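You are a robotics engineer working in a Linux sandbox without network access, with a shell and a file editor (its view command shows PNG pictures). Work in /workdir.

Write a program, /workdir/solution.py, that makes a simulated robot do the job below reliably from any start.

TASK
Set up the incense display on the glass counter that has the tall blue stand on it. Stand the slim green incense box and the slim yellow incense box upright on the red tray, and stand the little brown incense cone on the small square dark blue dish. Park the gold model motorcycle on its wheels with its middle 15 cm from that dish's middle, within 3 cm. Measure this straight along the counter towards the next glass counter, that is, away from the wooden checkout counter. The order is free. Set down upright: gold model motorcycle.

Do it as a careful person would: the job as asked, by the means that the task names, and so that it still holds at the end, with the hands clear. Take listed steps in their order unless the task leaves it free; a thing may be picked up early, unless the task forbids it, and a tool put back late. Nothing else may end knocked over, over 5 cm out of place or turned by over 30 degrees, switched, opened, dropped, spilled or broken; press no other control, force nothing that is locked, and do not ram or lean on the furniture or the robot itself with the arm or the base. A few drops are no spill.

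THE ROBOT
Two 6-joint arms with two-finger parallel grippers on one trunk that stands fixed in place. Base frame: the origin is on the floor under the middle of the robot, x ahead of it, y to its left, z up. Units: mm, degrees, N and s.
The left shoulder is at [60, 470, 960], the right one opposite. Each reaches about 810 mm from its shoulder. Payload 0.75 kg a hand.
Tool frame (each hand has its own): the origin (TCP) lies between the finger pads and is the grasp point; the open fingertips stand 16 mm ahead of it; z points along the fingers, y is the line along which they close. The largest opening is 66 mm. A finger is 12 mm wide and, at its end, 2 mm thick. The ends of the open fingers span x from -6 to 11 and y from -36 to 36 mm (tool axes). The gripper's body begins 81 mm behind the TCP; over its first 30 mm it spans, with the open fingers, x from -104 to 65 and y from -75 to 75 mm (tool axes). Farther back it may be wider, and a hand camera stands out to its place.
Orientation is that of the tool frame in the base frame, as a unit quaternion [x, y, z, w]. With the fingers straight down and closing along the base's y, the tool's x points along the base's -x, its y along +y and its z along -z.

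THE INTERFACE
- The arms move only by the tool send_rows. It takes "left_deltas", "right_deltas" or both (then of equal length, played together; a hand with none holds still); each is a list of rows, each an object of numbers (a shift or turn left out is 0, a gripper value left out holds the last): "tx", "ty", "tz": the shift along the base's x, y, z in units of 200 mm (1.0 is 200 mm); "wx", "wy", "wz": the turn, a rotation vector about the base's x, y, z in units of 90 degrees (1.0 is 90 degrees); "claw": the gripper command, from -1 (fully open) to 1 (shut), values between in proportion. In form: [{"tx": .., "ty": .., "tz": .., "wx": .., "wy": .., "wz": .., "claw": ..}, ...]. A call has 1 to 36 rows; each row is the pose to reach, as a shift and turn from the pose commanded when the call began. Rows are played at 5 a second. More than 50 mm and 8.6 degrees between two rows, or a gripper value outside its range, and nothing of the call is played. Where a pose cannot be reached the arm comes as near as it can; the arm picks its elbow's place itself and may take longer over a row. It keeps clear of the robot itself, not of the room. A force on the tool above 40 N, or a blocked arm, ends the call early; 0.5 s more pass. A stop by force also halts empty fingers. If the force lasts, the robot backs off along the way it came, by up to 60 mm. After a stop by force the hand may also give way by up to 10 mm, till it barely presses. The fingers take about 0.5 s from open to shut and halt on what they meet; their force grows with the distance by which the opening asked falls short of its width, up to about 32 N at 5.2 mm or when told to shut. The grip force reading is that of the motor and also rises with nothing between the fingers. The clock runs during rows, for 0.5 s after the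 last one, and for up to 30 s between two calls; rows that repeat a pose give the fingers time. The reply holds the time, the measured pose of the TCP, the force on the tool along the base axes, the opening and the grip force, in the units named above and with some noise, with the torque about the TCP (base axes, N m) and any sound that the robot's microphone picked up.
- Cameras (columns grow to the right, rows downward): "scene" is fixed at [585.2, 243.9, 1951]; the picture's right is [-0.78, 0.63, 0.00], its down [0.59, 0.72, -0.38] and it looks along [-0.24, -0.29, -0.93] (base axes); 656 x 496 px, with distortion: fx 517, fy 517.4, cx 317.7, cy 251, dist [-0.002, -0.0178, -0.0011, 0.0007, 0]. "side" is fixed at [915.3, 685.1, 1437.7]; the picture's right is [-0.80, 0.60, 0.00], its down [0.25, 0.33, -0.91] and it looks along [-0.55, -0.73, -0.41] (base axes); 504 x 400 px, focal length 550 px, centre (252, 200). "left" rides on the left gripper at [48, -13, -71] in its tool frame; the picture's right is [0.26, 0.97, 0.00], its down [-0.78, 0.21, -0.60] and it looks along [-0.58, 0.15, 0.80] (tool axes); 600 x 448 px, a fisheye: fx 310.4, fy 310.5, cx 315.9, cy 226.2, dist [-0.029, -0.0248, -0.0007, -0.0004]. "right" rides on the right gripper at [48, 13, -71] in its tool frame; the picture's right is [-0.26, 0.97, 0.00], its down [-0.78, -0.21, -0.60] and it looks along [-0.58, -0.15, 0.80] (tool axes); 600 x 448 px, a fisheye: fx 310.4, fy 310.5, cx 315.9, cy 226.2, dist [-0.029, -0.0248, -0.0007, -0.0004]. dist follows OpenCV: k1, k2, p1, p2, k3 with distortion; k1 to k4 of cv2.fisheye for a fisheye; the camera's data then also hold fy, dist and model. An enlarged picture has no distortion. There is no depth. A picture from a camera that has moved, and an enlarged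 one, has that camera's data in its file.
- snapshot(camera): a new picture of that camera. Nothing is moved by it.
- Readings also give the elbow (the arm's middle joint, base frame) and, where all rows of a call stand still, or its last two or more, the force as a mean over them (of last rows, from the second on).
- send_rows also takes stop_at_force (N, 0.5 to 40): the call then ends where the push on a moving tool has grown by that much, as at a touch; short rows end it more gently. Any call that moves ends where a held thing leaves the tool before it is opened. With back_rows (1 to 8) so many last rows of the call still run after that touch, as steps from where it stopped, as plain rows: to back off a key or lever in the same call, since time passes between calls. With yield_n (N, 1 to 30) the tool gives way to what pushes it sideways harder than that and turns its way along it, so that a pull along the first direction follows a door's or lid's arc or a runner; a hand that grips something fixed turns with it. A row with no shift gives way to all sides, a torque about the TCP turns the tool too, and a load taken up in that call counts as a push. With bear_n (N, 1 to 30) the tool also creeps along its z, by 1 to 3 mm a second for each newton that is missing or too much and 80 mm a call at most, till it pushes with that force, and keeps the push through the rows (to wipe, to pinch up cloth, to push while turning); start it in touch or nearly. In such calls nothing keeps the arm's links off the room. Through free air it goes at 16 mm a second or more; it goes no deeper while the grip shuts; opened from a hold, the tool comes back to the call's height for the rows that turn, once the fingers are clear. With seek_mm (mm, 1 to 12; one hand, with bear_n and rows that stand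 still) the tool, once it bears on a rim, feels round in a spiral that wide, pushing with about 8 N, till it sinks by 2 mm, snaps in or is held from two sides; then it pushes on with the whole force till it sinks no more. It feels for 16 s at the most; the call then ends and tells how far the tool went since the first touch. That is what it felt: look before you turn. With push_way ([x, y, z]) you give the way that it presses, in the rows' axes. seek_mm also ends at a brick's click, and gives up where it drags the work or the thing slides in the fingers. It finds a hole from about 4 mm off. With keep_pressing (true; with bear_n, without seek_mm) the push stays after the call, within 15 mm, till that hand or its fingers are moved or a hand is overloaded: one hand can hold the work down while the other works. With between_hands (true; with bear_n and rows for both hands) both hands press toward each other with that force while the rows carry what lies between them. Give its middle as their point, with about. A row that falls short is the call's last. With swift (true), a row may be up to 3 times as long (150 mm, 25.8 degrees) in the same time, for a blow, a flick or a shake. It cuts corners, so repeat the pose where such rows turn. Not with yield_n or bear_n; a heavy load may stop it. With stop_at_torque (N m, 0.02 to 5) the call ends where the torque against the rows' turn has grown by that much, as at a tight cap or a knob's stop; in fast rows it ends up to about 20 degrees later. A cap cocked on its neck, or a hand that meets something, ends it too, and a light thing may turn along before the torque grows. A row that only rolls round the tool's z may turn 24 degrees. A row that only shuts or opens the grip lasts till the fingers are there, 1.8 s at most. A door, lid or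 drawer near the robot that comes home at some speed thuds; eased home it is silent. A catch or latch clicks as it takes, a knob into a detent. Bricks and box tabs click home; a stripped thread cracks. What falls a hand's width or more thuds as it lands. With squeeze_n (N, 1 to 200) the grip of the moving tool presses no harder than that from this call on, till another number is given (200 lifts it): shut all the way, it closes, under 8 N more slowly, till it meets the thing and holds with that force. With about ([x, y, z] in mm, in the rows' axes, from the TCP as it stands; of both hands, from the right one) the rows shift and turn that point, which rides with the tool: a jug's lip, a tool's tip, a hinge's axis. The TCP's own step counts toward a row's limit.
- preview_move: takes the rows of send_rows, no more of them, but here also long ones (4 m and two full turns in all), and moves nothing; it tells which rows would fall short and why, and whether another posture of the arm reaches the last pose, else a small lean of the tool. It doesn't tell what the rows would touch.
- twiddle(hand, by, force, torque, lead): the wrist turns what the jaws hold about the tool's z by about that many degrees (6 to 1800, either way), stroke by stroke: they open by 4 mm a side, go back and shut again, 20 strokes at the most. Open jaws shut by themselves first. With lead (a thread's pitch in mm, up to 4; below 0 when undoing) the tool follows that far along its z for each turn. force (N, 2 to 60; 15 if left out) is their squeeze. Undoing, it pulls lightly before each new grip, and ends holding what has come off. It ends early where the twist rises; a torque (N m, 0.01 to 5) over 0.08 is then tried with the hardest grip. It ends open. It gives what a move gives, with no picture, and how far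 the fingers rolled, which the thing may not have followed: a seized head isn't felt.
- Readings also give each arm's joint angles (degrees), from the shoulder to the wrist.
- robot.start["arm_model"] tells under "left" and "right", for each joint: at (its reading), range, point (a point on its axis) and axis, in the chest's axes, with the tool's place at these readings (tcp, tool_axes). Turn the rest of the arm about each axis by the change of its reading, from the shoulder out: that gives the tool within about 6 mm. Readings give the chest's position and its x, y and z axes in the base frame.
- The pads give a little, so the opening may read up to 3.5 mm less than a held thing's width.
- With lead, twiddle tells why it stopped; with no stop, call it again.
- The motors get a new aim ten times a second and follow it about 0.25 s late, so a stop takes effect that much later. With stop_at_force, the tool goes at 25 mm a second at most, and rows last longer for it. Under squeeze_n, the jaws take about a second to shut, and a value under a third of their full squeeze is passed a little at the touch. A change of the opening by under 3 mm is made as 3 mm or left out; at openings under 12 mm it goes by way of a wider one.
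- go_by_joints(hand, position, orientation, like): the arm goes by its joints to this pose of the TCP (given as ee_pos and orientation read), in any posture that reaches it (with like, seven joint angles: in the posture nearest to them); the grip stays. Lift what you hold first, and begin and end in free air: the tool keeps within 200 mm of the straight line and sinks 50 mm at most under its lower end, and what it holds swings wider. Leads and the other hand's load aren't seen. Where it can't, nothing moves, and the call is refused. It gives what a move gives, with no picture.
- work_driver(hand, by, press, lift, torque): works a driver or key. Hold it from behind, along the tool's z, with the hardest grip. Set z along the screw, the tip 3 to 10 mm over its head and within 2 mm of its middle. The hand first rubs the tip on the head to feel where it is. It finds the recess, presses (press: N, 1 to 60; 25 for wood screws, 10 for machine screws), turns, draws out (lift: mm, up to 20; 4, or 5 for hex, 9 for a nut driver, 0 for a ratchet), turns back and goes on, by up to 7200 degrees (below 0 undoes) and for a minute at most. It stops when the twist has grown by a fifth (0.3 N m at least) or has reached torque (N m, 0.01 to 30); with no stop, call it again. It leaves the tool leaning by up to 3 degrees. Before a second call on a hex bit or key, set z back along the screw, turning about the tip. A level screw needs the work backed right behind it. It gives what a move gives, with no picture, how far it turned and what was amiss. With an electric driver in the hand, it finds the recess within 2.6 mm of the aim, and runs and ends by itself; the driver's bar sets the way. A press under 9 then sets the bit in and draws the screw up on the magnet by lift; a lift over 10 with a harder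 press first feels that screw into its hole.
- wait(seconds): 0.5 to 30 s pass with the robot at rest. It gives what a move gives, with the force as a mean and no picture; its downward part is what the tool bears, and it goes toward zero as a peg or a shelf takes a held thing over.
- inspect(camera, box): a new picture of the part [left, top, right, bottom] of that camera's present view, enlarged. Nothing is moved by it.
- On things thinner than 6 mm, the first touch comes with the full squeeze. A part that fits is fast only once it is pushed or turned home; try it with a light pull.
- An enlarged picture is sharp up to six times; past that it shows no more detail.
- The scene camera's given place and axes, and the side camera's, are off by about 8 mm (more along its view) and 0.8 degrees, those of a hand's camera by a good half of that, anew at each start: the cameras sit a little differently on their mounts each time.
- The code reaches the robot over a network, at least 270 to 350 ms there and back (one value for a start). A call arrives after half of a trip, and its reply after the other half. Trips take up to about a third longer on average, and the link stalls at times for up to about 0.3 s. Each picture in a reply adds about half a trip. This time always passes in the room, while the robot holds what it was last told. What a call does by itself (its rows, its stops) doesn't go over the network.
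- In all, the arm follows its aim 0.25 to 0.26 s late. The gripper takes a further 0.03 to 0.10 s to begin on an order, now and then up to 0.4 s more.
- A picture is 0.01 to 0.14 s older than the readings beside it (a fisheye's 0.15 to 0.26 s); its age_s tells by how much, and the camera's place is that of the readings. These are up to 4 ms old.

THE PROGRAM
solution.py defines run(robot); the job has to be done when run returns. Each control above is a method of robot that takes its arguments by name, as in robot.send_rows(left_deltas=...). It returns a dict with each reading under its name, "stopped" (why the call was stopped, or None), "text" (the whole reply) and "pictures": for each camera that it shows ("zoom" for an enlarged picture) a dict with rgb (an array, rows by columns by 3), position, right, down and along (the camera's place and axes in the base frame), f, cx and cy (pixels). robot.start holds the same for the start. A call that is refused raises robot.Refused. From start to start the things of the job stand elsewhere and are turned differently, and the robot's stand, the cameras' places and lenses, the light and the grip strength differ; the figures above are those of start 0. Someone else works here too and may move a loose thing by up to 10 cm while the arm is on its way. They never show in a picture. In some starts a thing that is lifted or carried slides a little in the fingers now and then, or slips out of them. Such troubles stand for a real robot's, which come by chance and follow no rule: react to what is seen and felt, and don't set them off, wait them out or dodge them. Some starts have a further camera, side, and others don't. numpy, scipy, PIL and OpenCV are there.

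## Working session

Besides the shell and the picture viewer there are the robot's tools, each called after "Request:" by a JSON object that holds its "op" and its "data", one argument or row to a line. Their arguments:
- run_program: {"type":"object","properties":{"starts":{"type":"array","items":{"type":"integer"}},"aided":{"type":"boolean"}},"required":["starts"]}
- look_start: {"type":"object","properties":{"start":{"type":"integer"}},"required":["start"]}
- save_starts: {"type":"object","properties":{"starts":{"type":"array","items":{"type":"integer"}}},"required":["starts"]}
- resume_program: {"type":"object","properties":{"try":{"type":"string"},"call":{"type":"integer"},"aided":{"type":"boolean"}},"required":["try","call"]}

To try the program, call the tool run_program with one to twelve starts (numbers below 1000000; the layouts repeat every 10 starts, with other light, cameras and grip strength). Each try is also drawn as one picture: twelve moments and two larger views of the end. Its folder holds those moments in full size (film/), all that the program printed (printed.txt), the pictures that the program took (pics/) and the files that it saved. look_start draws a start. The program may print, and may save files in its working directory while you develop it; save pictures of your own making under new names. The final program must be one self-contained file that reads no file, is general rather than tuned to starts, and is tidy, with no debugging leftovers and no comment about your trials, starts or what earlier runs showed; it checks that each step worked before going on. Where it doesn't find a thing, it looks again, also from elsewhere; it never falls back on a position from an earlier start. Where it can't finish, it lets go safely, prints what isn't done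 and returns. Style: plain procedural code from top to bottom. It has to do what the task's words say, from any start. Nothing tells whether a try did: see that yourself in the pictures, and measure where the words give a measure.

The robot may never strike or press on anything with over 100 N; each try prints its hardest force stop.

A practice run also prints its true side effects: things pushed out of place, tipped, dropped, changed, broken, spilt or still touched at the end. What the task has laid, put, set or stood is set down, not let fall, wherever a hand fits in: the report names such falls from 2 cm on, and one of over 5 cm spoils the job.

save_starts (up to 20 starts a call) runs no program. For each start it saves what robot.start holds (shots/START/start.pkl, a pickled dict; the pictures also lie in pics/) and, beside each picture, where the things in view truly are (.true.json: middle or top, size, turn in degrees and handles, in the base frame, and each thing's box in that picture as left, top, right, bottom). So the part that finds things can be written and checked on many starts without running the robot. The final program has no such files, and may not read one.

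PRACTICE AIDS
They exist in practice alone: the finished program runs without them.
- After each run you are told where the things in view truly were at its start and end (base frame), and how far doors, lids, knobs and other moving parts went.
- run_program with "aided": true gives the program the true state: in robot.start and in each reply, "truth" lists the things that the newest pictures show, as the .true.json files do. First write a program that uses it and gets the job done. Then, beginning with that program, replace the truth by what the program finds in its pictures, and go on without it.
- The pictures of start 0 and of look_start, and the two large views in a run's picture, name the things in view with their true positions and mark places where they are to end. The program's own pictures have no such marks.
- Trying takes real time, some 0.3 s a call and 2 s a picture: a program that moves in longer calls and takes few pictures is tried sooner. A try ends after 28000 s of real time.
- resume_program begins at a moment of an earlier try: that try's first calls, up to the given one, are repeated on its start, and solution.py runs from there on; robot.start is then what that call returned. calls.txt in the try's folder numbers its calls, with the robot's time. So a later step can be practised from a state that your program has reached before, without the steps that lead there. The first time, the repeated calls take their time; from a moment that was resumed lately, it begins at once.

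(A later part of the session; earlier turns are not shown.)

View /workdir/v/scene0.png

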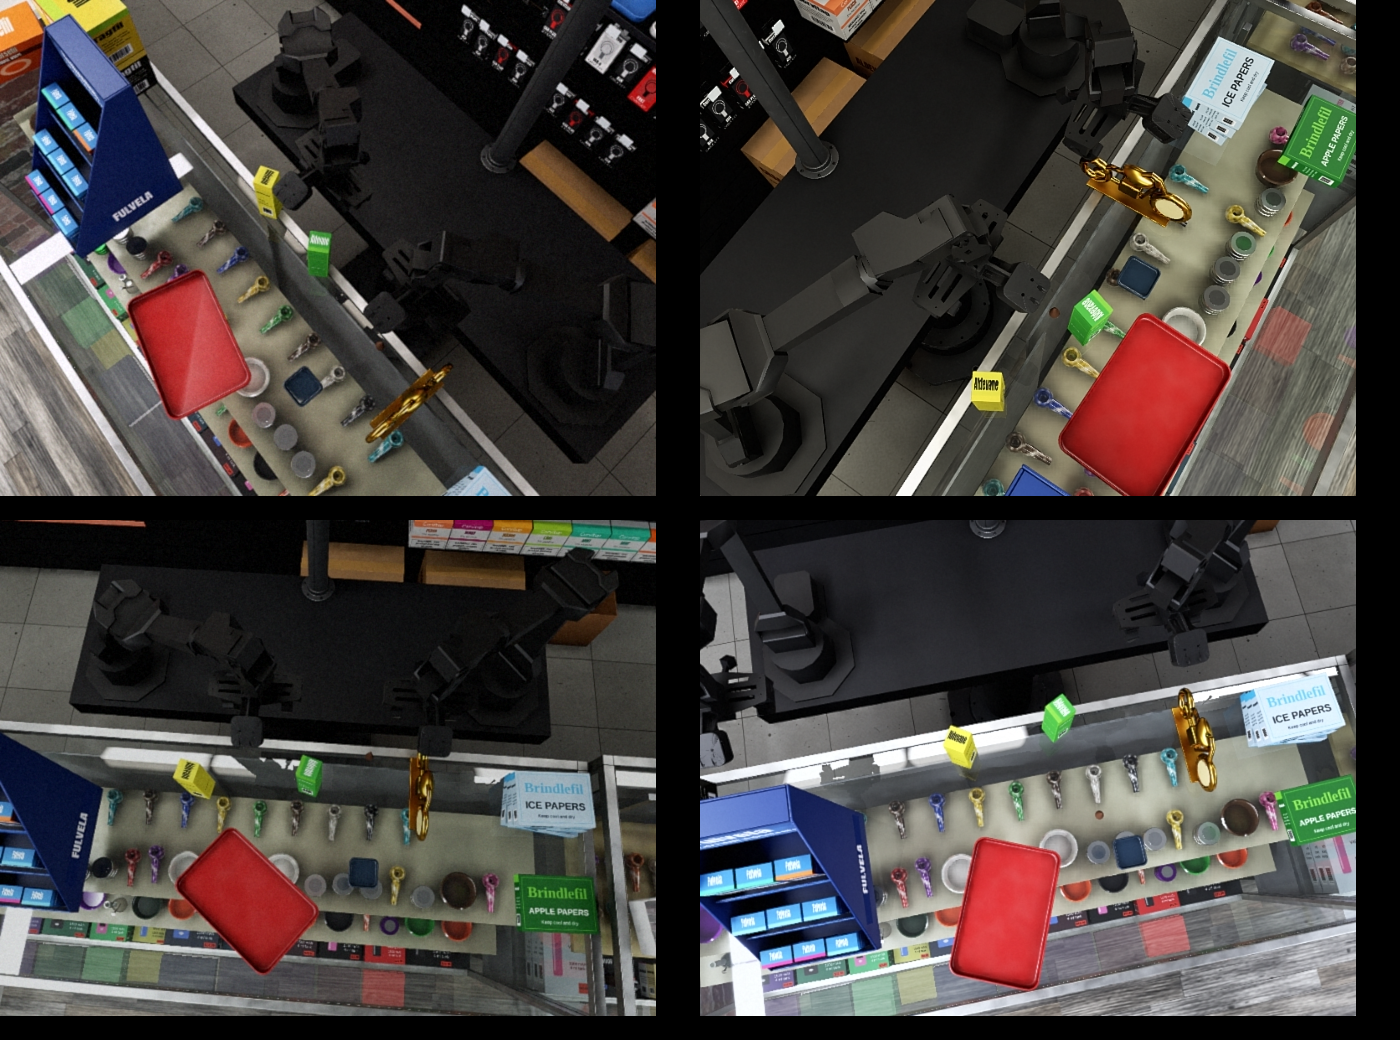

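View /workdir/v/scene4.png

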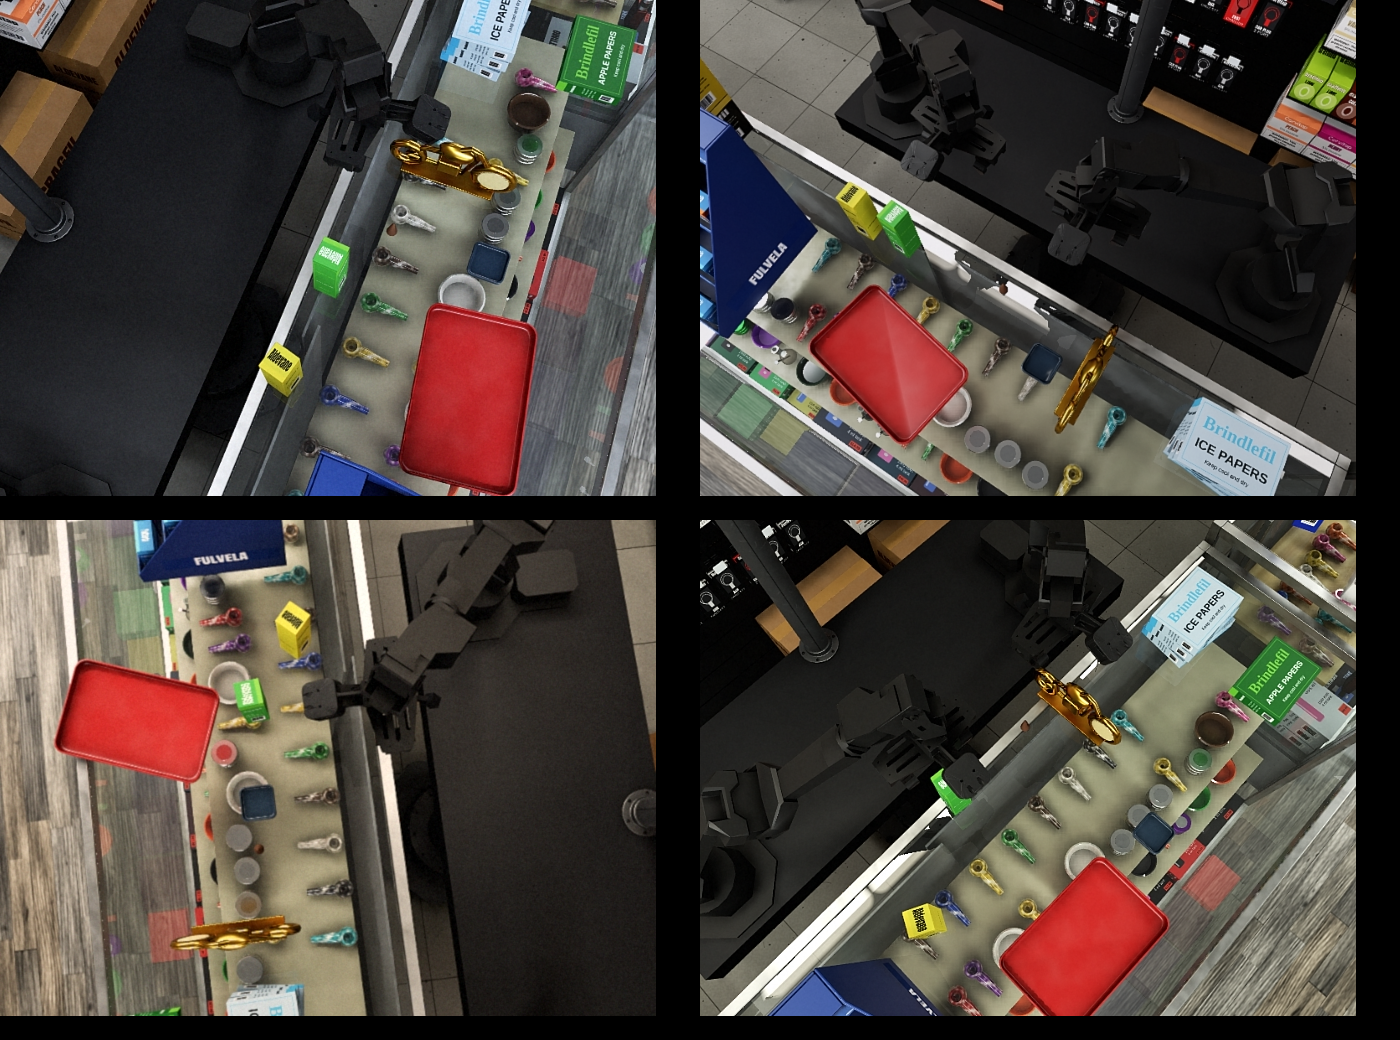

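View /workdir/v/scene8.png

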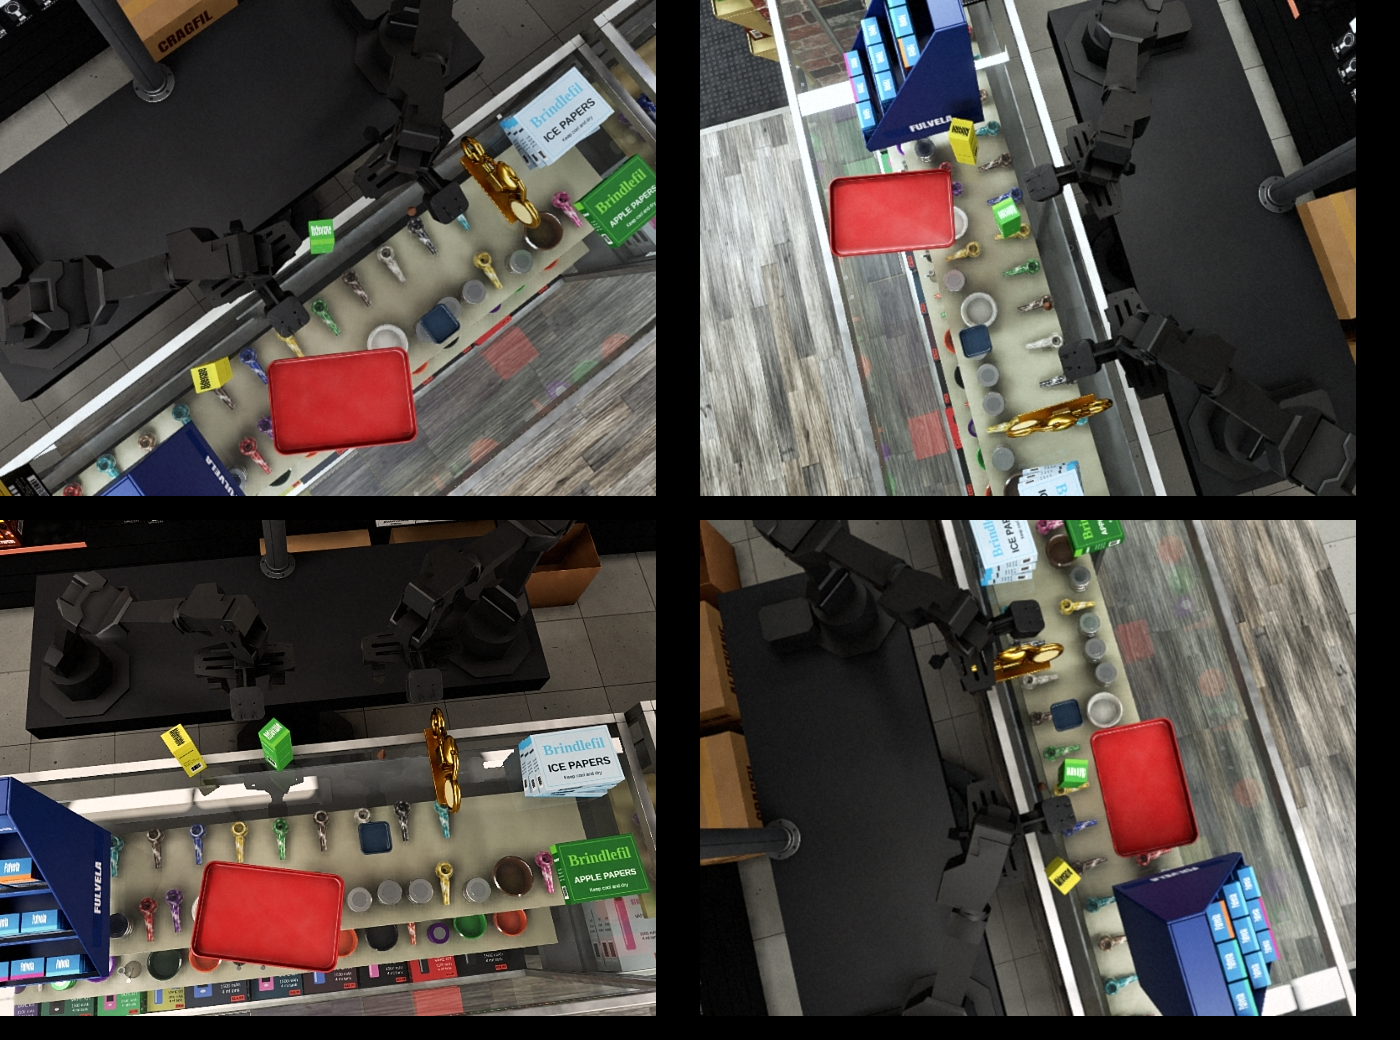

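```bash
cd /workdir; python3 -c "
import cv2,numpy as np
def pad(i,h,w): return cv2.copyMakeBorder(i,0,h-i.shape[0],0,w-i.shape[1],cv2.BORDER_CONSTANT)
import os
for a in range(0,12,3):
    rows=[]
    for s in range(a,a+3):
        ims=[cv2.imread(f'shots/{s}/pics/000_{c}.png') for c in ['right','left','side']]
        rows.append(np.hstack([pad(i,450,610) for i in ims]))
    cv2.imwrite(f'v/hand{a}.png',np.vstack(rows))
"; for s in 3 4 6 9; do grep -o '{"name": "rolling tray[^}]*}' shots/$s/pics/*.true.json; done; cat shots/3/pics/000_scene.true.json
```

```text
shots/3/pics/000_left.true.json:{"name": "rolling tray", "top": [699.0, -127.0, 939.0], "size": [254.0, 164.0], "yaw": 158.0}
shots/3/pics/000_right.true.json:{"name": "rolling tray", "top": [699.0, -127.0, 939.0], "size": [254.0, 164.0], "yaw": 158.0}
shots/3/pics/000_scene.true.json:{"name": "rolling tray", "top": [699.0, -127.0, 939.0], "size": [254.0, 164.0], "yaw": 158.0}
shots/3/pics/000_side.true.json:{"name": "rolling tray", "top": [699.0, -127.0, 939.0], "size": [254.0, 164.0], "yaw": 158.0}
shots/4/pics/000_left.true.json:{"name": "rolling tray", "top": [581.0, -51.0, 939.0], "size": [254.0, 164.0], "yaw": -83.0}
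shots/4/pics/000_right.true.json:{"name": "rolling tray", "top": [581.0, -51.0, 939.0], "size": [254.0, 164.0], "yaw": -83.0}
shots/4/pics/000_scene.true.json:{"name": "rolling tray", "top": [581.0, -51.0, 939.0], "size": [254.0, 164.0], "yaw": -83.0}
shots/4/pics/000_side.true.json:{"name": "rolling tray", "top": [581.0, -51.0, 939.0], "size": [254.0, 164.0], "yaw": -83.0}
shots/6/pics/000_left.true.json:{"name": "rolling tray", "top": [701.0, -269.0, 939.0], "size": [254.0, 164.0], "yaw": 160.0}
shots/6/pics/000_right.true.json:{"name": "rolling tray", "top": [701.0, -269.0, 939.0], "size": [254.0, 164.0], "yaw": 160.0}
shots/6/pics/000_scene.true.json:{"name": "rolling tray", "top": [701.0, -269.0, 939.0], "size": [254.0, 164.0], "yaw": 160.0}
shots/6/pics/000_side.true.json:{"name": "rolling tray", "top": [701.0, -269.0, 939.0], "size": [254.0, 164.0], "yaw": 160.0}
shots/9/pics/000_left.true.json:{"name": "rolling tray", "top": [653.0, -174.0, 939.0], "size": [254.0, 164.0], "yaw": 169.0}
shots/9/pics/000_right.true.json:{"name": "rolling tray", "top": [653.0, -174.0, 939.0], "size": [254.0, 164.0], "yaw": 169.0}
shots/9/pics/000_scene.true.json:{"name": "rolling tray", "top": [653.0, -174.0, 939.0], "size": [254.0, 164.0], "yaw": 169.0}
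shots/9/pics/000_side.true.json:{"name": "rolling tray", "top": [653.0, -174.0, 939.0], "size": [254.0, 164.0], "yaw": 169.0}
{"time_s": 0.0, "things": [{"name": "incense box", "centre": [384.0, -152.0, 1005.0], "size": [40.0, 40.0, 140.0], "yaw": 59.0, "tilt": 0, "foot_top_z": [935.0, 1075.0], "box": [243, 206, 277, 248]}, {"name": "rolling tray", "top": [699.0, -127.0, 939.0], "size": [254.0, 164.0], "yaw": 158.0}, {"name": "incense box", "centre": [364.0, 40.0, 1005.0], "size": [40.0, 40.0, 140.0], "yaw": 27.0, "tilt": 0, "foot_top_z": [935.0, 1075.0], "box": [342, 174, 376, 222]}, {"name": "incense cone", "centre": [553.0, 90.0, 951.0], "size": [18.0, 18.0, 32.0], "yaw": 152.0, "tilt": 0, "foot_top_z": [935.0, 967.0], "box": [395, 290, 404, 300]}, {"name": "incense dish", "top": [636.0, 131.0, 939.0], "size": [50.0, 50.0], "yaw": -180.0}, {"name": "gold motorcycle ornament", "centre": [446.0, 305.0, 980.0], "size": [180.0, 40.0, 90.0], "yaw": -180.0, "tilt": 0, "foot_top_z": [935.0, 1025.0], "box": [471, 167, 517, 272]}, {"name": "far case glass top", "top": [595.0, -185.0, 935.0], "size": [1690.0, 510.0], "yaw": 90.0}, {"name": "blue counter display", "centre": [590.0, -470.0, 1110.0], "size": [200.0, 260.0, 350.0], "yaw": 90.0, "tilt": 0, "foot_top_z": [935.0, 1285.0], "box": [-22, 264, 182, 452]}, {"name": "pouch pack", "centre": [562.0, -476.0, 1147.0], "size": [55.0, 30.0, 72.0], "yaw": 90.0, "tilt": 0, "foot_top_z": [1111.0, 1183.0], "box": [36, 342, 94, 369]}, {"name": "pouch pack", "centre": [561.0, -418.0, 1147.0], "size": [55.0, 30.0, 72.0], "yaw": 90.0, "tilt": 0, "foot_top_z": [1111.0, 1183.0], "box": [74, 334, 126, 361]}, {"name": "pouch pack", "centre": [561.0, -534.0, 1147.0], "size": [55.0, 30.0, 72.0], "yaw": 90.0, "tilt": 0, "foot_top_z": [1111.0, 1183.0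], "box": [-4, 348, 56, 376]}, {"name": "cone carton", "centre": [410.0, -750.0, 1107.0], "size": [200.0, 130.0, 115.0], "yaw": 92.0, "tilt": 0, "foot_top_z": [1050.0, 1165.0], "box": [-22, 252, -16, 284]}, {"name": "pouch pack", "centre": [627.0, -476.0, 1062.0], "size": [55.0, 30.0, 72.0], "yaw": 90.0, "tilt": 0, "foot_top_z": [1026.0, 1098.0], "box": [66, 383, 104, 409]}, {"name": "cone carton", "centre": [410.0, -750.0, 992.0], "size": [200.0, 130.0, 115.0], "yaw": 92.0, "tilt": 0, "foot_top_z": [935.0, 1050.0], "box": [-19, 252, 18, 283]}, {"name": "pouch pack", "centre": [627.0, -418.0, 1062.0], "size": [55.0, 30.0, 72.0], "yaw": 90.0, "tilt": 0, "foot_top_z": [1026.0, 1098.0], "box": [102, 375, 151, 402]}, {"name": "pouch pack", "centre": [629.0, -534.0, 1062.0], "size": [55.0, 30.0, 72.0], "yaw": 90.0, "tilt": 0, "foot_top_z": [1026.0, 1098.0], "box": [31, 390, 85, 416]}]}
```

View /workdir/v/hand0.png

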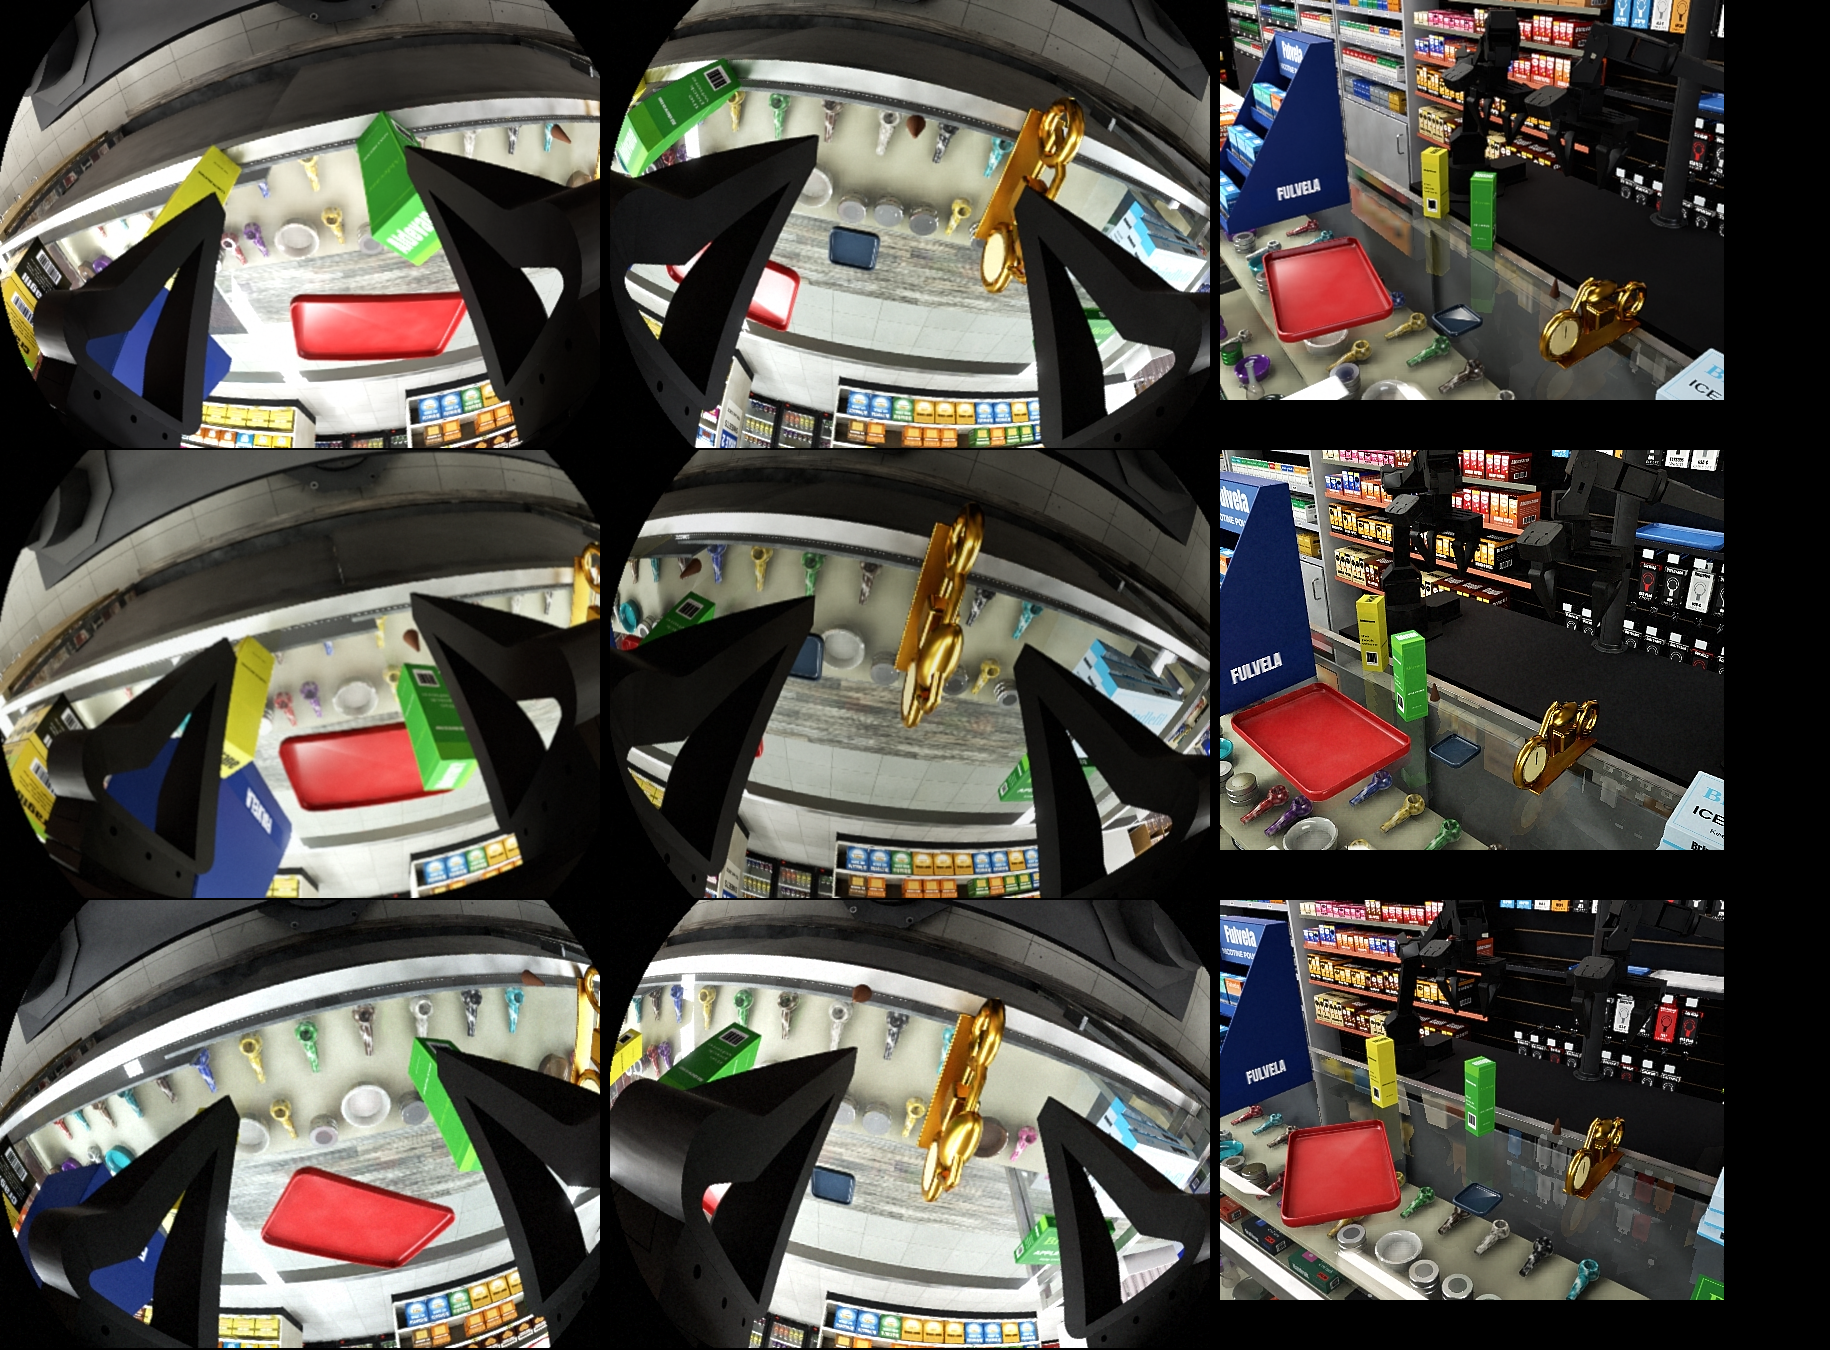

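View /workdir/v/hand6.png

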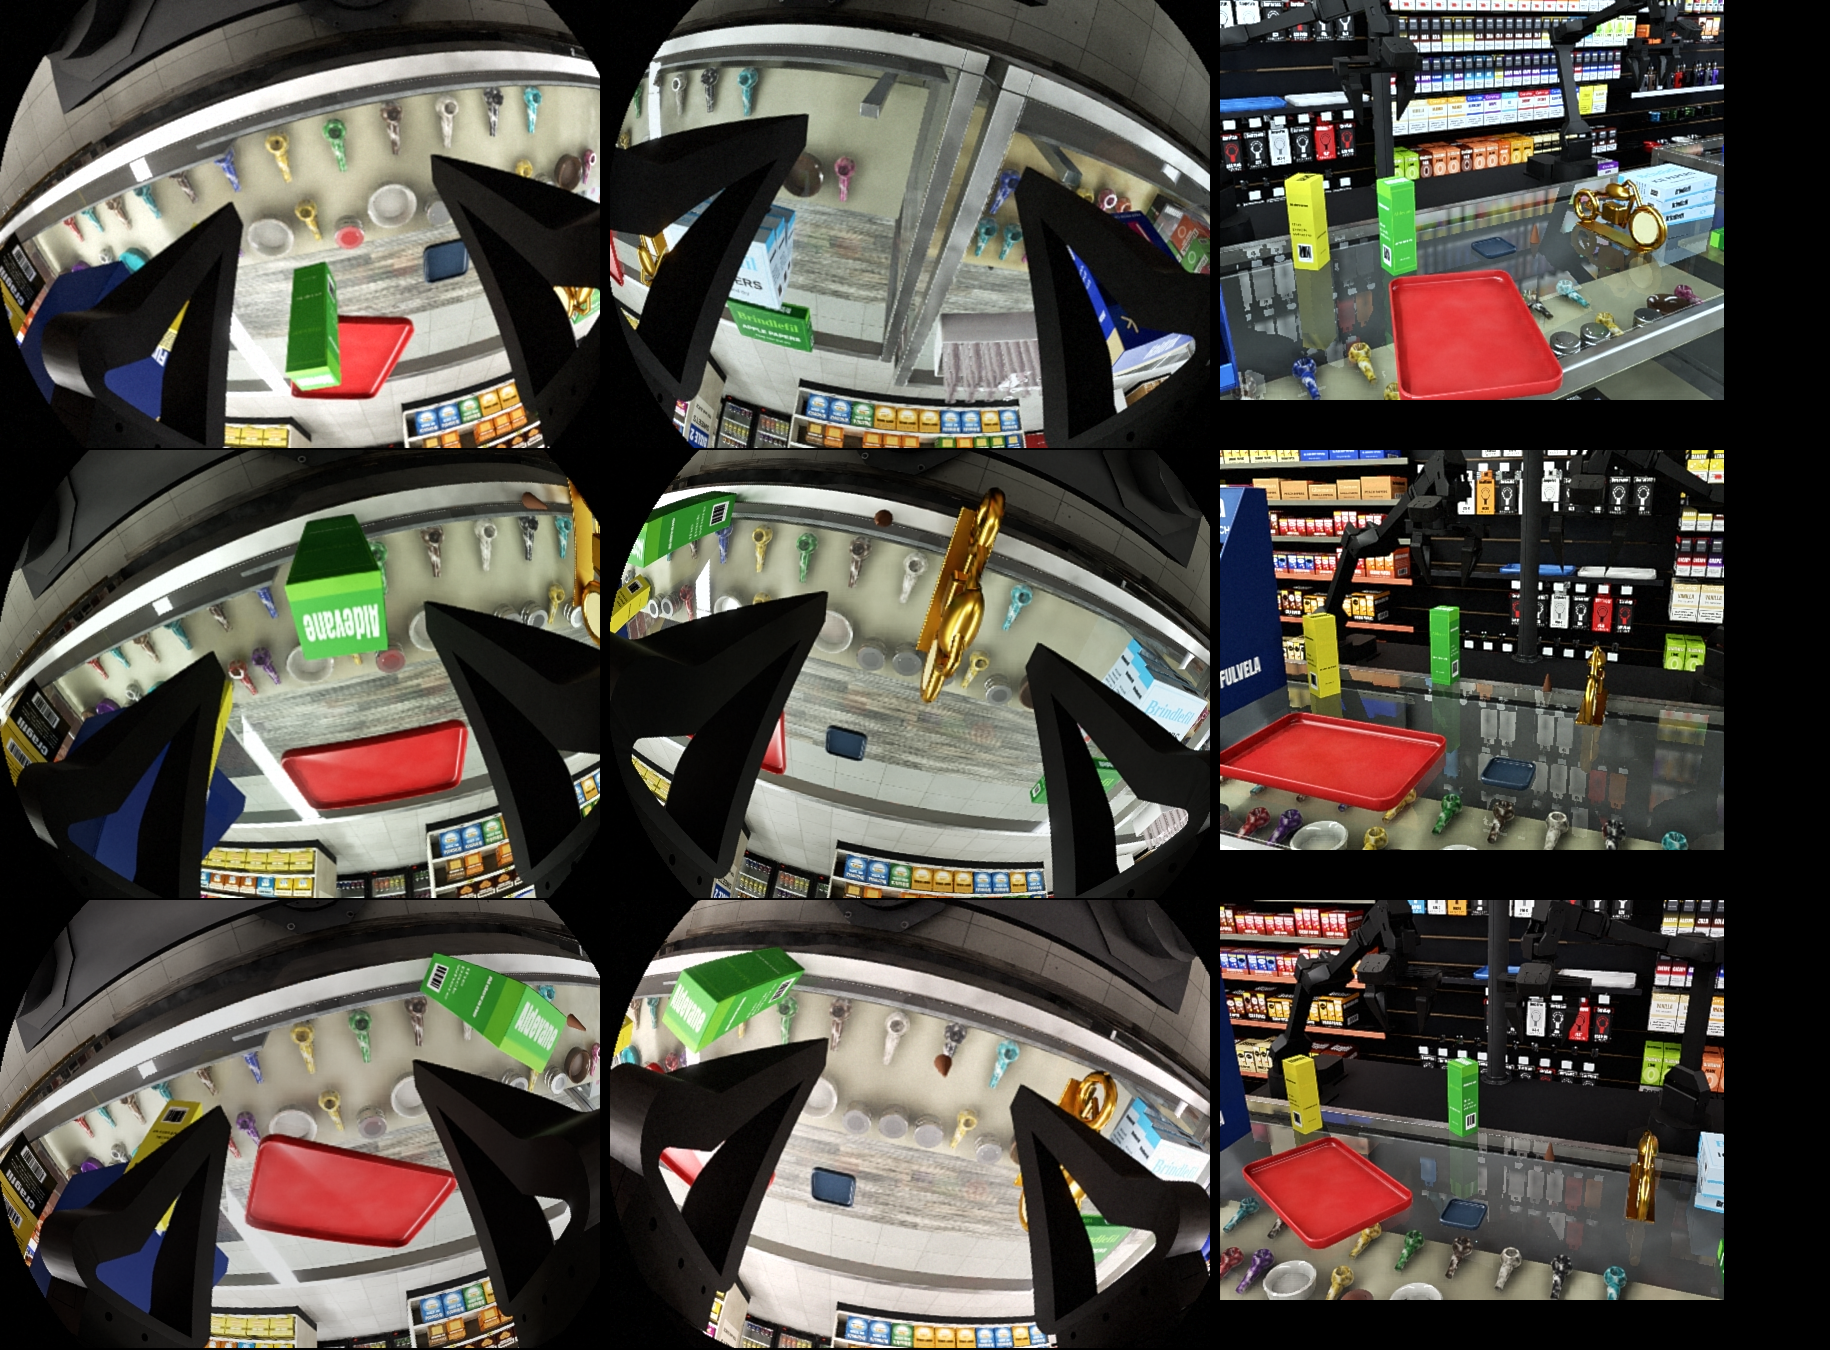

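```bash
mkdir -p /workdir/dev; cd /workdir/dev; cat > lib.py <<'E'
import json,glob,pickle,os
import numpy as np, cv2
from scipy.spatial.transform import Rotation as Rot
from scipy.optimize import least_squares
np.set_printoptions(precision=2,suppress=True,linewidth=170)
def camRt(p):
    R=np.array([p['right'],p['down'],p['along']],float).T
    u,_,vt=np.linalg.svd(R); return u@vt,np.array(p['position'],float)
def proj_cam(p,X):
    x,y,z=X.T
    fy=p.get('fy',p['f'])
    if p.get('model')=='fisheye':
        r=np.hypot(x,y)+1e-9; th=np.arctan2(r,z); k=p['dist']; t2=th*th
        d=th*(1+t2*(k[0]+t2*(k[1]+t2*(k[2]+t2*k[3]))))
        a,b=x/r*d,y/r*d
    else:
        a,b=x/z,y/z
        if 'dist' in p:
            k=p['dist']; r2=a*a+b*b; g=1+r2*(k[0]+r2*(k[1]+r2*k[4]))
            a,b=a*g+2*k[2]*a*b+k[3]*(r2+2*a*a), b*g+k[2]*(r2+2*b*b)+2*k[3]*a*b
    return np.stack([p['f']*a+p['cx'],fy*b+p['cy']],-1)
def proj(p,X,R=None,t=None):
    if R is None: R,t=camRt(p)
    return proj_cam(p,(np.atleast_2d(X)-t)@R)
def corners(th):
    s=np.array(th['size'])/2
    c=np.array([[i,j,k] for i in(-1,1) for j in(-1,1) for k in(-1,1)])*s
    return c@Rot.from_euler('z',th['yaw'],degrees=True).as_matrix().T+th['centre']
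def true_pose(p,things,verbose=False):
    R0,t0=camRt(p)
    T=[t for t in things if 'box' in t and t.get('tilt',0)==0 and len(t['size'])==3]
    if p.get('model')=='fisheye':
        T=[t for t in T if (np.arccos(((corners(t)-t0)@R0)[:,2]/np.linalg.norm(corners(t)-t0,axis=1))<1.15).all()]
    C=[corners(t) for t in T]
    def res(x):
        R=Rot.from_rotvec(x[:3]).as_matrix()@R0; t=t0+x[3:]
        o=[]
        for th,c in zip(T,C):
            u=proj(p,c,R,t); o+=list(np.r_[u.min(0),u.max(0)]-th['box'])
        return np.r_[o,x[3:]/50]
    r=least_squares(res,np.zeros(6),loss='soft_l1',f_scale=0.7,x_scale=[.01]*3+[3]*3)
    if verbose: print([t['name'] for t in T]); print(r.fun[:-3].reshape(-1,4))
    x=r.x
    return Rot.from_rotvec(x[:3]).as_matrix()@R0,t0+x[3:],np.degrees(x[:3]),x[3:],np.sqrt(np.mean(r.fun[:-3]**2)) if T else 99,len(T)
def load(s):
    d=pickle.load(open(f'/workdir/shots/{s}/start.pkl','rb'))
    for c,p in d['pictures'].items():
        p['things']=json.load(open(f'/workdir/shots/{s}/pics/000_{c}.true.json'))['things']
    return d
E
python3 -c "
from lib import *
d=load(0); p=d['pictures']['left']; true_pose(p,p['things'],True)
for c in ['scene','side','left','right']:
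  for s in range(20):
    d=load(s)
    if c not in d['pictures']: continue
    p=d['pictures'][c]
    R,t,w,dt,rms,n=true_pose(p,p['things'])
    ex=''
    if c in('left','right'):
        R0,t0=camRt(p); tcp=np.array(d[c+'_ee_pos']); ex=R@R0.T@(tcp-t0)+t-tcp
        ex=str(ex)+' q '+str(d[c+'_joint angles'])
    print(c,s,w,dt,'%.2f'%rms,n,ex)
"
```

```text
['incense box', 'incense cone', 'gold motorcycle ornament', 'incense dish', 'rolling paper box', 'rolling paper box', 'rolling tray', 'rolling paper box', 'glass pipe', 'glass pipe', 'glass pipe']
[[  7.66  12.01  -8.35  -0.18]
 [ -6.36  -6.11   0.81   6.36]
 [  1.5    4.69  20.96   6.27]
 [  4.25  -4.98   3.51  -1.3 ]
 [-28.26 -10.47  -0.25   0.17]
 [-24.82 -10.67   2.35  35.36]
 [ -6.79 -29.45   3.03   0.17]
 [-19.08  -9.8    6.06  35.44]
 [ -8.51  -9.21  -0.36   4.21]
 [ -7.34 -15.73  -0.43   3.16]
 [  2.79  -0.23  -0.14   5.46]]
scene 0 [ 3.2  -1.39 -0.6 ] [-19.96 -47.21  36.5 ] 20.44 13 
scene 1 [-4.26 -0.51  1.38] [ -8.86  44.27 102.92] 47.30 12 
scene 2 [-0.74  0.14  0.32] [-5.9   8.87 24.31] 2.46 13 
scene 3 [-0.9   0.54  0.55] [ 0.71 21.9  -4.32] 29.81 13 
scene 4 [-4.45  3.03 -2.47] [ 39.64  50.21 211.12] 37.27 7 
scene 5 [-0.34 -0.58  0.6 ] [-9.88 -0.92 13.38] 26.77 13 
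scene 6 [ 3.23 -1.3   0.86] [-28.65 -57.23   9.87] 14.74 7 
scene 7 [-3.38 -0.62  1.31] [ 4.74 52.2  46.77] 39.27 13 
scene 8 [-1.35 -0.92  0.91] [-18.29  37.2   20.36] 33.31 13 
scene 9 [ 2.32 -1.19  0.76] [-16.68 -34.46  18.2 ] 19.86 13 
scene 10 [ 0.13 -0.89  0.44] [-7.62 -2.19 -5.2 ] 4.21 13 
scene 11 [ 1.32 -0.68  0.64] [-11.86 -11.57  -7.76] 21.37 13 
scene 12 [-0.55 -0.21  0.1 ] [ 7.41 -9.36 19.94] 9.94 13 
scene 13 [ 3.04 -0.41 -0.44] [ -8.93 -39.67  13.98] 10.53 10 
scene 14 [-1.21  0.47  0.08] [-5.89 34.9  20.59] 33.62 8 
scene 15 [-0.09 -0.41 -0.23] [  1.64  -0.58 -11.88] 28.45 13 
scene 16 [-0.42 -1.09  0.35] [-20.28  -0.06  12.09] 11.67 13 
scene 17 [0.05 0.53 0.54] [-9.18  2.82 -2.98] 17.04 13 
scene 18 [ 0.14  0.01 -0.33] [ 8.21  0.09 13.88] 15.22 12 
scene 19 [-4.31  2.28 -0.27] [50.88 40.5  98.2 ] 30.58 12 
side 0 [ 0.86  0.9  -1.59] [43.6  -2.13 22.64] 24.23 10 
side 1 [  7.28   6.11 -10.31] [ 209.28 -107.1    53.09] 29.83 11 
side 2 [-0.02  2.   -3.7 ] [ 75.81 -25.75  -7.21] 27.10 13 
side 3 [-0.72 -0.17  0.3 ] [-10.83  -1.04  -8.92] 5.15 8 
side 4 [ 0.22  0.56 -0.8 ] [17.02 -4.48  2.13] 17.66 12 
side 5 [-0.32  3.37  0.62] [ 64.51  15.7  -30.74] 61.49 12 
side 6 [0.54 3.1  0.96] [ 24.51   5.85 -44.59] 2.51 7 
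side 7 [ 0.62  0.35 -0.21] [25.16 -7.19  6.44] 32.88 9 
side 8 [-0.42  2.21 -1.39] [ 45.45 -10.93 -10.88] 39.55 13 
side 9 [ 1.53  1.77 -0.77] [30.35  9.67 27.59] 24.33 11 
side 10 [0.01 0.56 0.1 ] [25.34  1.72 -0.1 ] 14.42 11 
side 11 [-0.29  0.63 -0.19] [  6.67  -0.63 -11.72] 10.45 10 
side 12 [0.08 0.22 0.29] [22.08 -9.21  8.56] 4.84 11 
side 13 [ 2.61  0.12 -3.2 ] [ 42.02 -62.62  17.33] 22.05 10 
side 14 [-0.23  0.72  0.53] [ -4.38   1.5  -13.68] 14.86 13 
side 15 [-0.7  -1.    6.06] [108.23  40.89  62.61] 46.61 10 
side 16 [ 3.53 -1.96 -1.52] [ 30.17  33.94 114.4 ] 28.27 9 
side 17 [ 1.72 -0.06  1.89] [ 55.19 -11.34   5.65] 35.68 11 
side 18 [ 0.13  0.89 -0.18] [ 6.7   4.1  -2.09] 10.23 13 
side 19 [ 0.3  -0.24 -0.24] [0.92 4.81 4.56] 8.66 10 
left 0 [ 0.58 -3.33 -1.9 ] [-1.19 -2.61 -1.1 ] 12.65 11 [ 3.3  -3.57  1.96] q [50.0, 9.2, 0.0, 63.7, 0.0, 107.9, 49.9]
left 1 [1.54 0.36 0.34] [13.87 10.56  7.01] 18.84 9 [13.33 12.74  7.13] q [49.9, 8.4, 0.0, 64.7, 0.0, 107.5, 49.9]
left 2 [-1.7   1.52  0.51] [ 7.36 -6.01 16.27] 21.10 12 [ 5.36 -7.71 14.64] q [48.9, -3.0, 0.0, 78.9, 0.0, 104.7, 48.8]
left 3 [ -5.5  -12.62   3.11] [-54.53  25.72 -32.46] 5.74 2 [-40.7   22.39 -21.55] q [49.1, 2.7, 0.0, 66.0, 0.1, 112.0, 49.0]
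left 4 [ 8.28 -2.07  4.13] [  4.18 -32.84 -15.67] 10.01 4 [  5.14 -19.42 -10.89] q [49.5, 5.0, 0.0, 69.3, 0.2, 106.4, 49.5]
left 5 [ 2.35 -2.28 -2.96] [-32.7   11.75  13.  ] 12.28 8 [-29.22  12.    15.57] q [59.8, 13.5, 0.0, 57.5, 0.1, 109.6, 59.7]
left 6 [-0.42  0.83 -1.9 ] [12.04 10.79  6.58] 11.13 9 [11.46  8.64  5.76] q [-0.1, -19.3, 0.0, 90.9, 0.0, 108.9, 0.2]
left 7 [-2.01  0.98  0.8 ] [10.26 -7.27  3.69] 15.24 9 [ 8.86 -9.1   2.4 ] q [49.3, 3.4, 0.0, 66.2, -0.1, 111.0, 49.2]
left 8 [-0.48 -0.17 -0.93] [-6.41  3.43  5.92] 13.75 11 [-5.99  2.06  5.95] q [49.1, 0.6, 0.0, 74.7, 0.0, 105.4, 49.2]
left 9 [7.72 5.35 3.58] [ 17.14 -35.08  38.73] 22.41 8 [  9.21 -22.7   37.36] q [49.3, 4.8, 0.0, 63.9, 0.0, 112.0, 49.2]
left 10 [ 0.27 -1.74 -1.12] [-1.48 -4.42 13.68] 14.43 11 [ 0.93 -5.05 15.25] q [49.2, 2.2, 0.0, 72.8, 0.0, 105.7, 49.1]
left 11 [-0.96  2.38 -0.15] [18.59 21.55 20.22] 25.07 8 [15.64 20.23 18.06] q [49.8, 7.4, 0.0, 66.0, 0.0, 107.2, 49.7]
left 12 [-0.5   1.09  0.79] [13.29 -4.67 10.05] 20.08 12 [11.74 -4.63  9.02] q [48.9, -2.2, 0.0, 78.1, 0.0, 104.8, 48.8]
left 13 [0.22 0.16 4.64] [16.84 -5.5   6.71] 19.34 7 [15.35 -1.39  6.64] q [49.4, 6.3, 0.0, 62.0, 0.1, 112.4, 49.3]
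left 14 [ 8.35 -1.83  3.92] [  1.17 -37.15  -6.  ] 9.23 4 [  1.95 -23.82  -1.44] q [49.4, 3.6, 0.0, 71.0, 0.1, 106.0, 49.3]
left 15 [ 3.27 -3.41 -2.35] [-42.23   0.33  14.59] 8.39 6 [-37.84   2.06  18.19] q [60.8, 25.9, 0.0, 38.2, 0.1, 116.6, 60.8]
left 16 [-0.49 -5.47 -3.53] [-37.25  13.8  -14.72] 14.44 11 [-29.96  10.01  -9.86] q [61.3, 33.7, 0.0, 24.6, 0.0, 122.5, 61.3]
left 17 [-2.21  2.1   0.07] [12.12  5.53 13.59] 9.17 8 [ 9.48  2.84 11.38] q [59.5, 8.7, 0.0, 64.4, -0.1, 107.6, 59.4]
left 18 [4.   1.19 1.04] [  2.72 -25.29   4.27] 7.54 4 [  0.94 -19.5    4.49] q [49.0, -1.3, 0.0, 77.0, 0.0, 105.0, 48.9]
left 19 [ 5.27 -1.66 -0.12] [-12.01  -1.02  -0.59] 19.97 8 [-9.97  5.24  2.46] q [59.5, 9.2, 0.0, 63.6, 0.0, 107.8, 59.5]
right 0 [-4.41 -1.06 -0.93] [-8.2  21.93 11.58] 6.55 6 [-7.19 15.79 13.85] q [60.8, 25.3, 0.0, 39.5, 0.0, 116.1, 60.7]
right 1 [1.08 1.19 1.45] [-9.07 -9.93 11.89] 9.58 5 [-10.21  -7.4   10.66] q [59.9, 15.2, 0.0, 55.4, 0.1, 110.3, 59.9]
right 2 [ 0.14  0.18 -0.51] [-6.16  3.51  3.08] 7.23 8 [-6.51  3.25  2.89] q [61.2, 31.0, 0.0, 29.3, 0.0, 120.3, 61.1]
right 3 [-0.72  2.19  0.85] [-1.47  3.06  1.96] 0.00 1 [-3.99  2.85  0.38] q [0.0, -19.3, 0.0, 90.9, -0.1, 108.9, -0.2]
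right 4 [ 1.95 12.55 -0.67] [ 80.08 -17.15  41.34] 4.57 2 [ 63.33 -15.02  32.33] q [14.2, -19.3, 0.0, 91.1, 0.0, 108.8, 14.1]
right 5 [-1.33  0.21 -0.95] [-15.69   0.15   6.49] 10.82 5 [-16.21  -2.28   6.69] q [59.7, 11.4, 0.0, 60.6, 0.1, 108.6, 59.7]
right 6 [0.45 0.38 1.15] [-15.49 -14.72  -0.76] 18.75 4 [-15.68 -13.22  -1.18] q [49.2, 2.2, 0.0, 72.9, -0.1, 105.7, 49.2]
right 7 [-2.25 -2.86 -4.31] [-4.54 11.13 -9.04] 10.18 5 [-2.4   4.76 -5.93] q [61.4, 33.9, 0.0, 24.3, 0.2, 122.7, 61.2]
right 8 [ 3.03 -2.13  0.52] [-18.46 -14.35  -2.12] 8.16 7 [-15.73 -10.2   -0.98] q [61.5, 36.5, 0.0, 19.4, 0.0, 124.9, 61.4]
right 9 [-1.05 -8.54  0.52] [-50.88   2.77 -17.97] 21.16 4 [-40.79   2.03  -9.81] q [60.8, 26.1, 0.0, 38.1, -0.1, 116.7, 60.7]
right 10 [-4.02 -1.37 -0.37] [-0.33  7.64 -7.22] 6.02 6 [ 1.23  2.43 -4.84] q [61.1, 29.0, 0.0, 33.3, 0.0, 118.6, 60.9]
right 11 [8.   0.38 6.47] [-13.97 -55.73  13.92] 6.90 4 [-13.61 -40.37  12.59] q [60.0, 17.0, 0.0, 52.7, 0.0, 111.2, 60.0]
right 12 [-1.12  0.02 -0.57] [ 3.85 21.75  5.96] 5.04 8 [ 3.66 19.9   6.25] q [61.5, 37.1, 0.0, 17.9, 0.0, 125.4, 61.4]
right 13 [  2.78  13.04 -14.7 ] [69.42 21.6  73.67] 18.27 3 [47.47 15.82 64.4 ] q [61.2, 31.0, 0.0, 29.5, 0.0, 120.3, 61.2]
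right 14 [ 1.07 11.56 -0.2 ] [ 80.47 -14.9   42.93] 5.79 2 [ 65.21 -13.63  34.66] q [14.2, -19.3, 0.0, 91.1, 0.0, 108.8, 14.1]
right 15 [-1.35  0.41 -2.27] [-2.58  3.65  3.68] 13.89 7 [-3.75  0.13  3.73] q [50.0, 8.5, 0.0, 64.7, 0.1, 107.5, 50.0]
right 16 [-0.73  1.25 -0.36] [-12.89  11.56   1.86] 21.73 8 [-14.53  10.35   1.04] q [49.0, -0.3, 0.0, 75.9, 0.1, 105.0, 48.9]
right 17 [-1.03 -4.09 -3.6 ] [-3.65 -1.14 -8.14] 8.26 7 [ 0.18 -5.47 -4.3 ] q [60.2, 19.2, 0.0, 49.1, -0.1, 112.5, 60.0]
right 18 [  8.4    5.23 -14.4 ] [ 1.04  1.9  -7.26] 0.00 1 [ -9.36   2.13 -13.25] q [14.2, -19.2, 0.0, 91.0, -0.1, 108.8, 14.1]
right 19 [ -5.76 -13.76   1.32] [-107.88   25.78  -17.85] 13.41 5 [-92.18  20.66  -2.75] q [60.8, 26.5, 0.0, 37.4, 0.2, 117.0, 60.8]
```

```bash
cd /workdir; cat > solution.py <<'E'
import numpy as np, pickle, time
def run(robot):
    print(robot.start.keys())
    tr=robot.start['truth']
    print(type(tr), str(tr)[:600])
    p=robot.start['pictures']['scene']
    R=np.array([p['right'],p['down'],p['along']])
    def pr(X):
        c=R@(np.array(X)-p['position']); return p['f']*c[0]/c[2]+p['cx'],p['f']*c[1]/c[2]+p['cy']
    out=[]
    for X,h in [((394,281,980),55),((360,167,951),40),((526,130,939),40),((346,-37,1005),50),((646,-81,944),100),((311,170,1180),80)]:
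        u,v=pr(X)
        t=time.time()
        r=robot.inspect(camera='scene',box=[int(u-h),int(v-h),int(u+h),int(v+h)])
        z=r['pictures']['zoom']
        print(time.time()-t,[int(u-h),int(v-h),int(u+h),int(v+h)],{k:(x if k!='rgb' else x.shape) for k,x in z.items()})
    print(r['text']); print(r.keys())
    r=robot.inspect(camera='side',box=[300,260,440,380])
    r=robot.inspect(camera='left',box=[150,80,450,300])
    z=r['pictures']['zoom'];print({k:(x if k!='rgb' else x.shape) for k,x in z.items()})
    t=time.time()
    r=robot.send_rows(left_deltas=[dict(tz=0.05*i,claw=-1) for i in range(1,6)])
    print(time.time()-t,r['text'],r.keys(),r['pictures'].keys())
    t=time.time()
    r=robot.send_rows(left_deltas=[dict(claw=1)]*3)
    print(time.time()-t,r['text'],r.keys(),r['pictures'].keys())
    r=robot.snapshot(camera='left')
    r=robot.preview_move(left_deltas=[dict(tx=2.0)])
    print(r['text'],r.keys())
    r=robot.wait(seconds=0.5)
    print(r['text'],r.keys())
    print(dir(robot))
E
```

```text
(no output)
```

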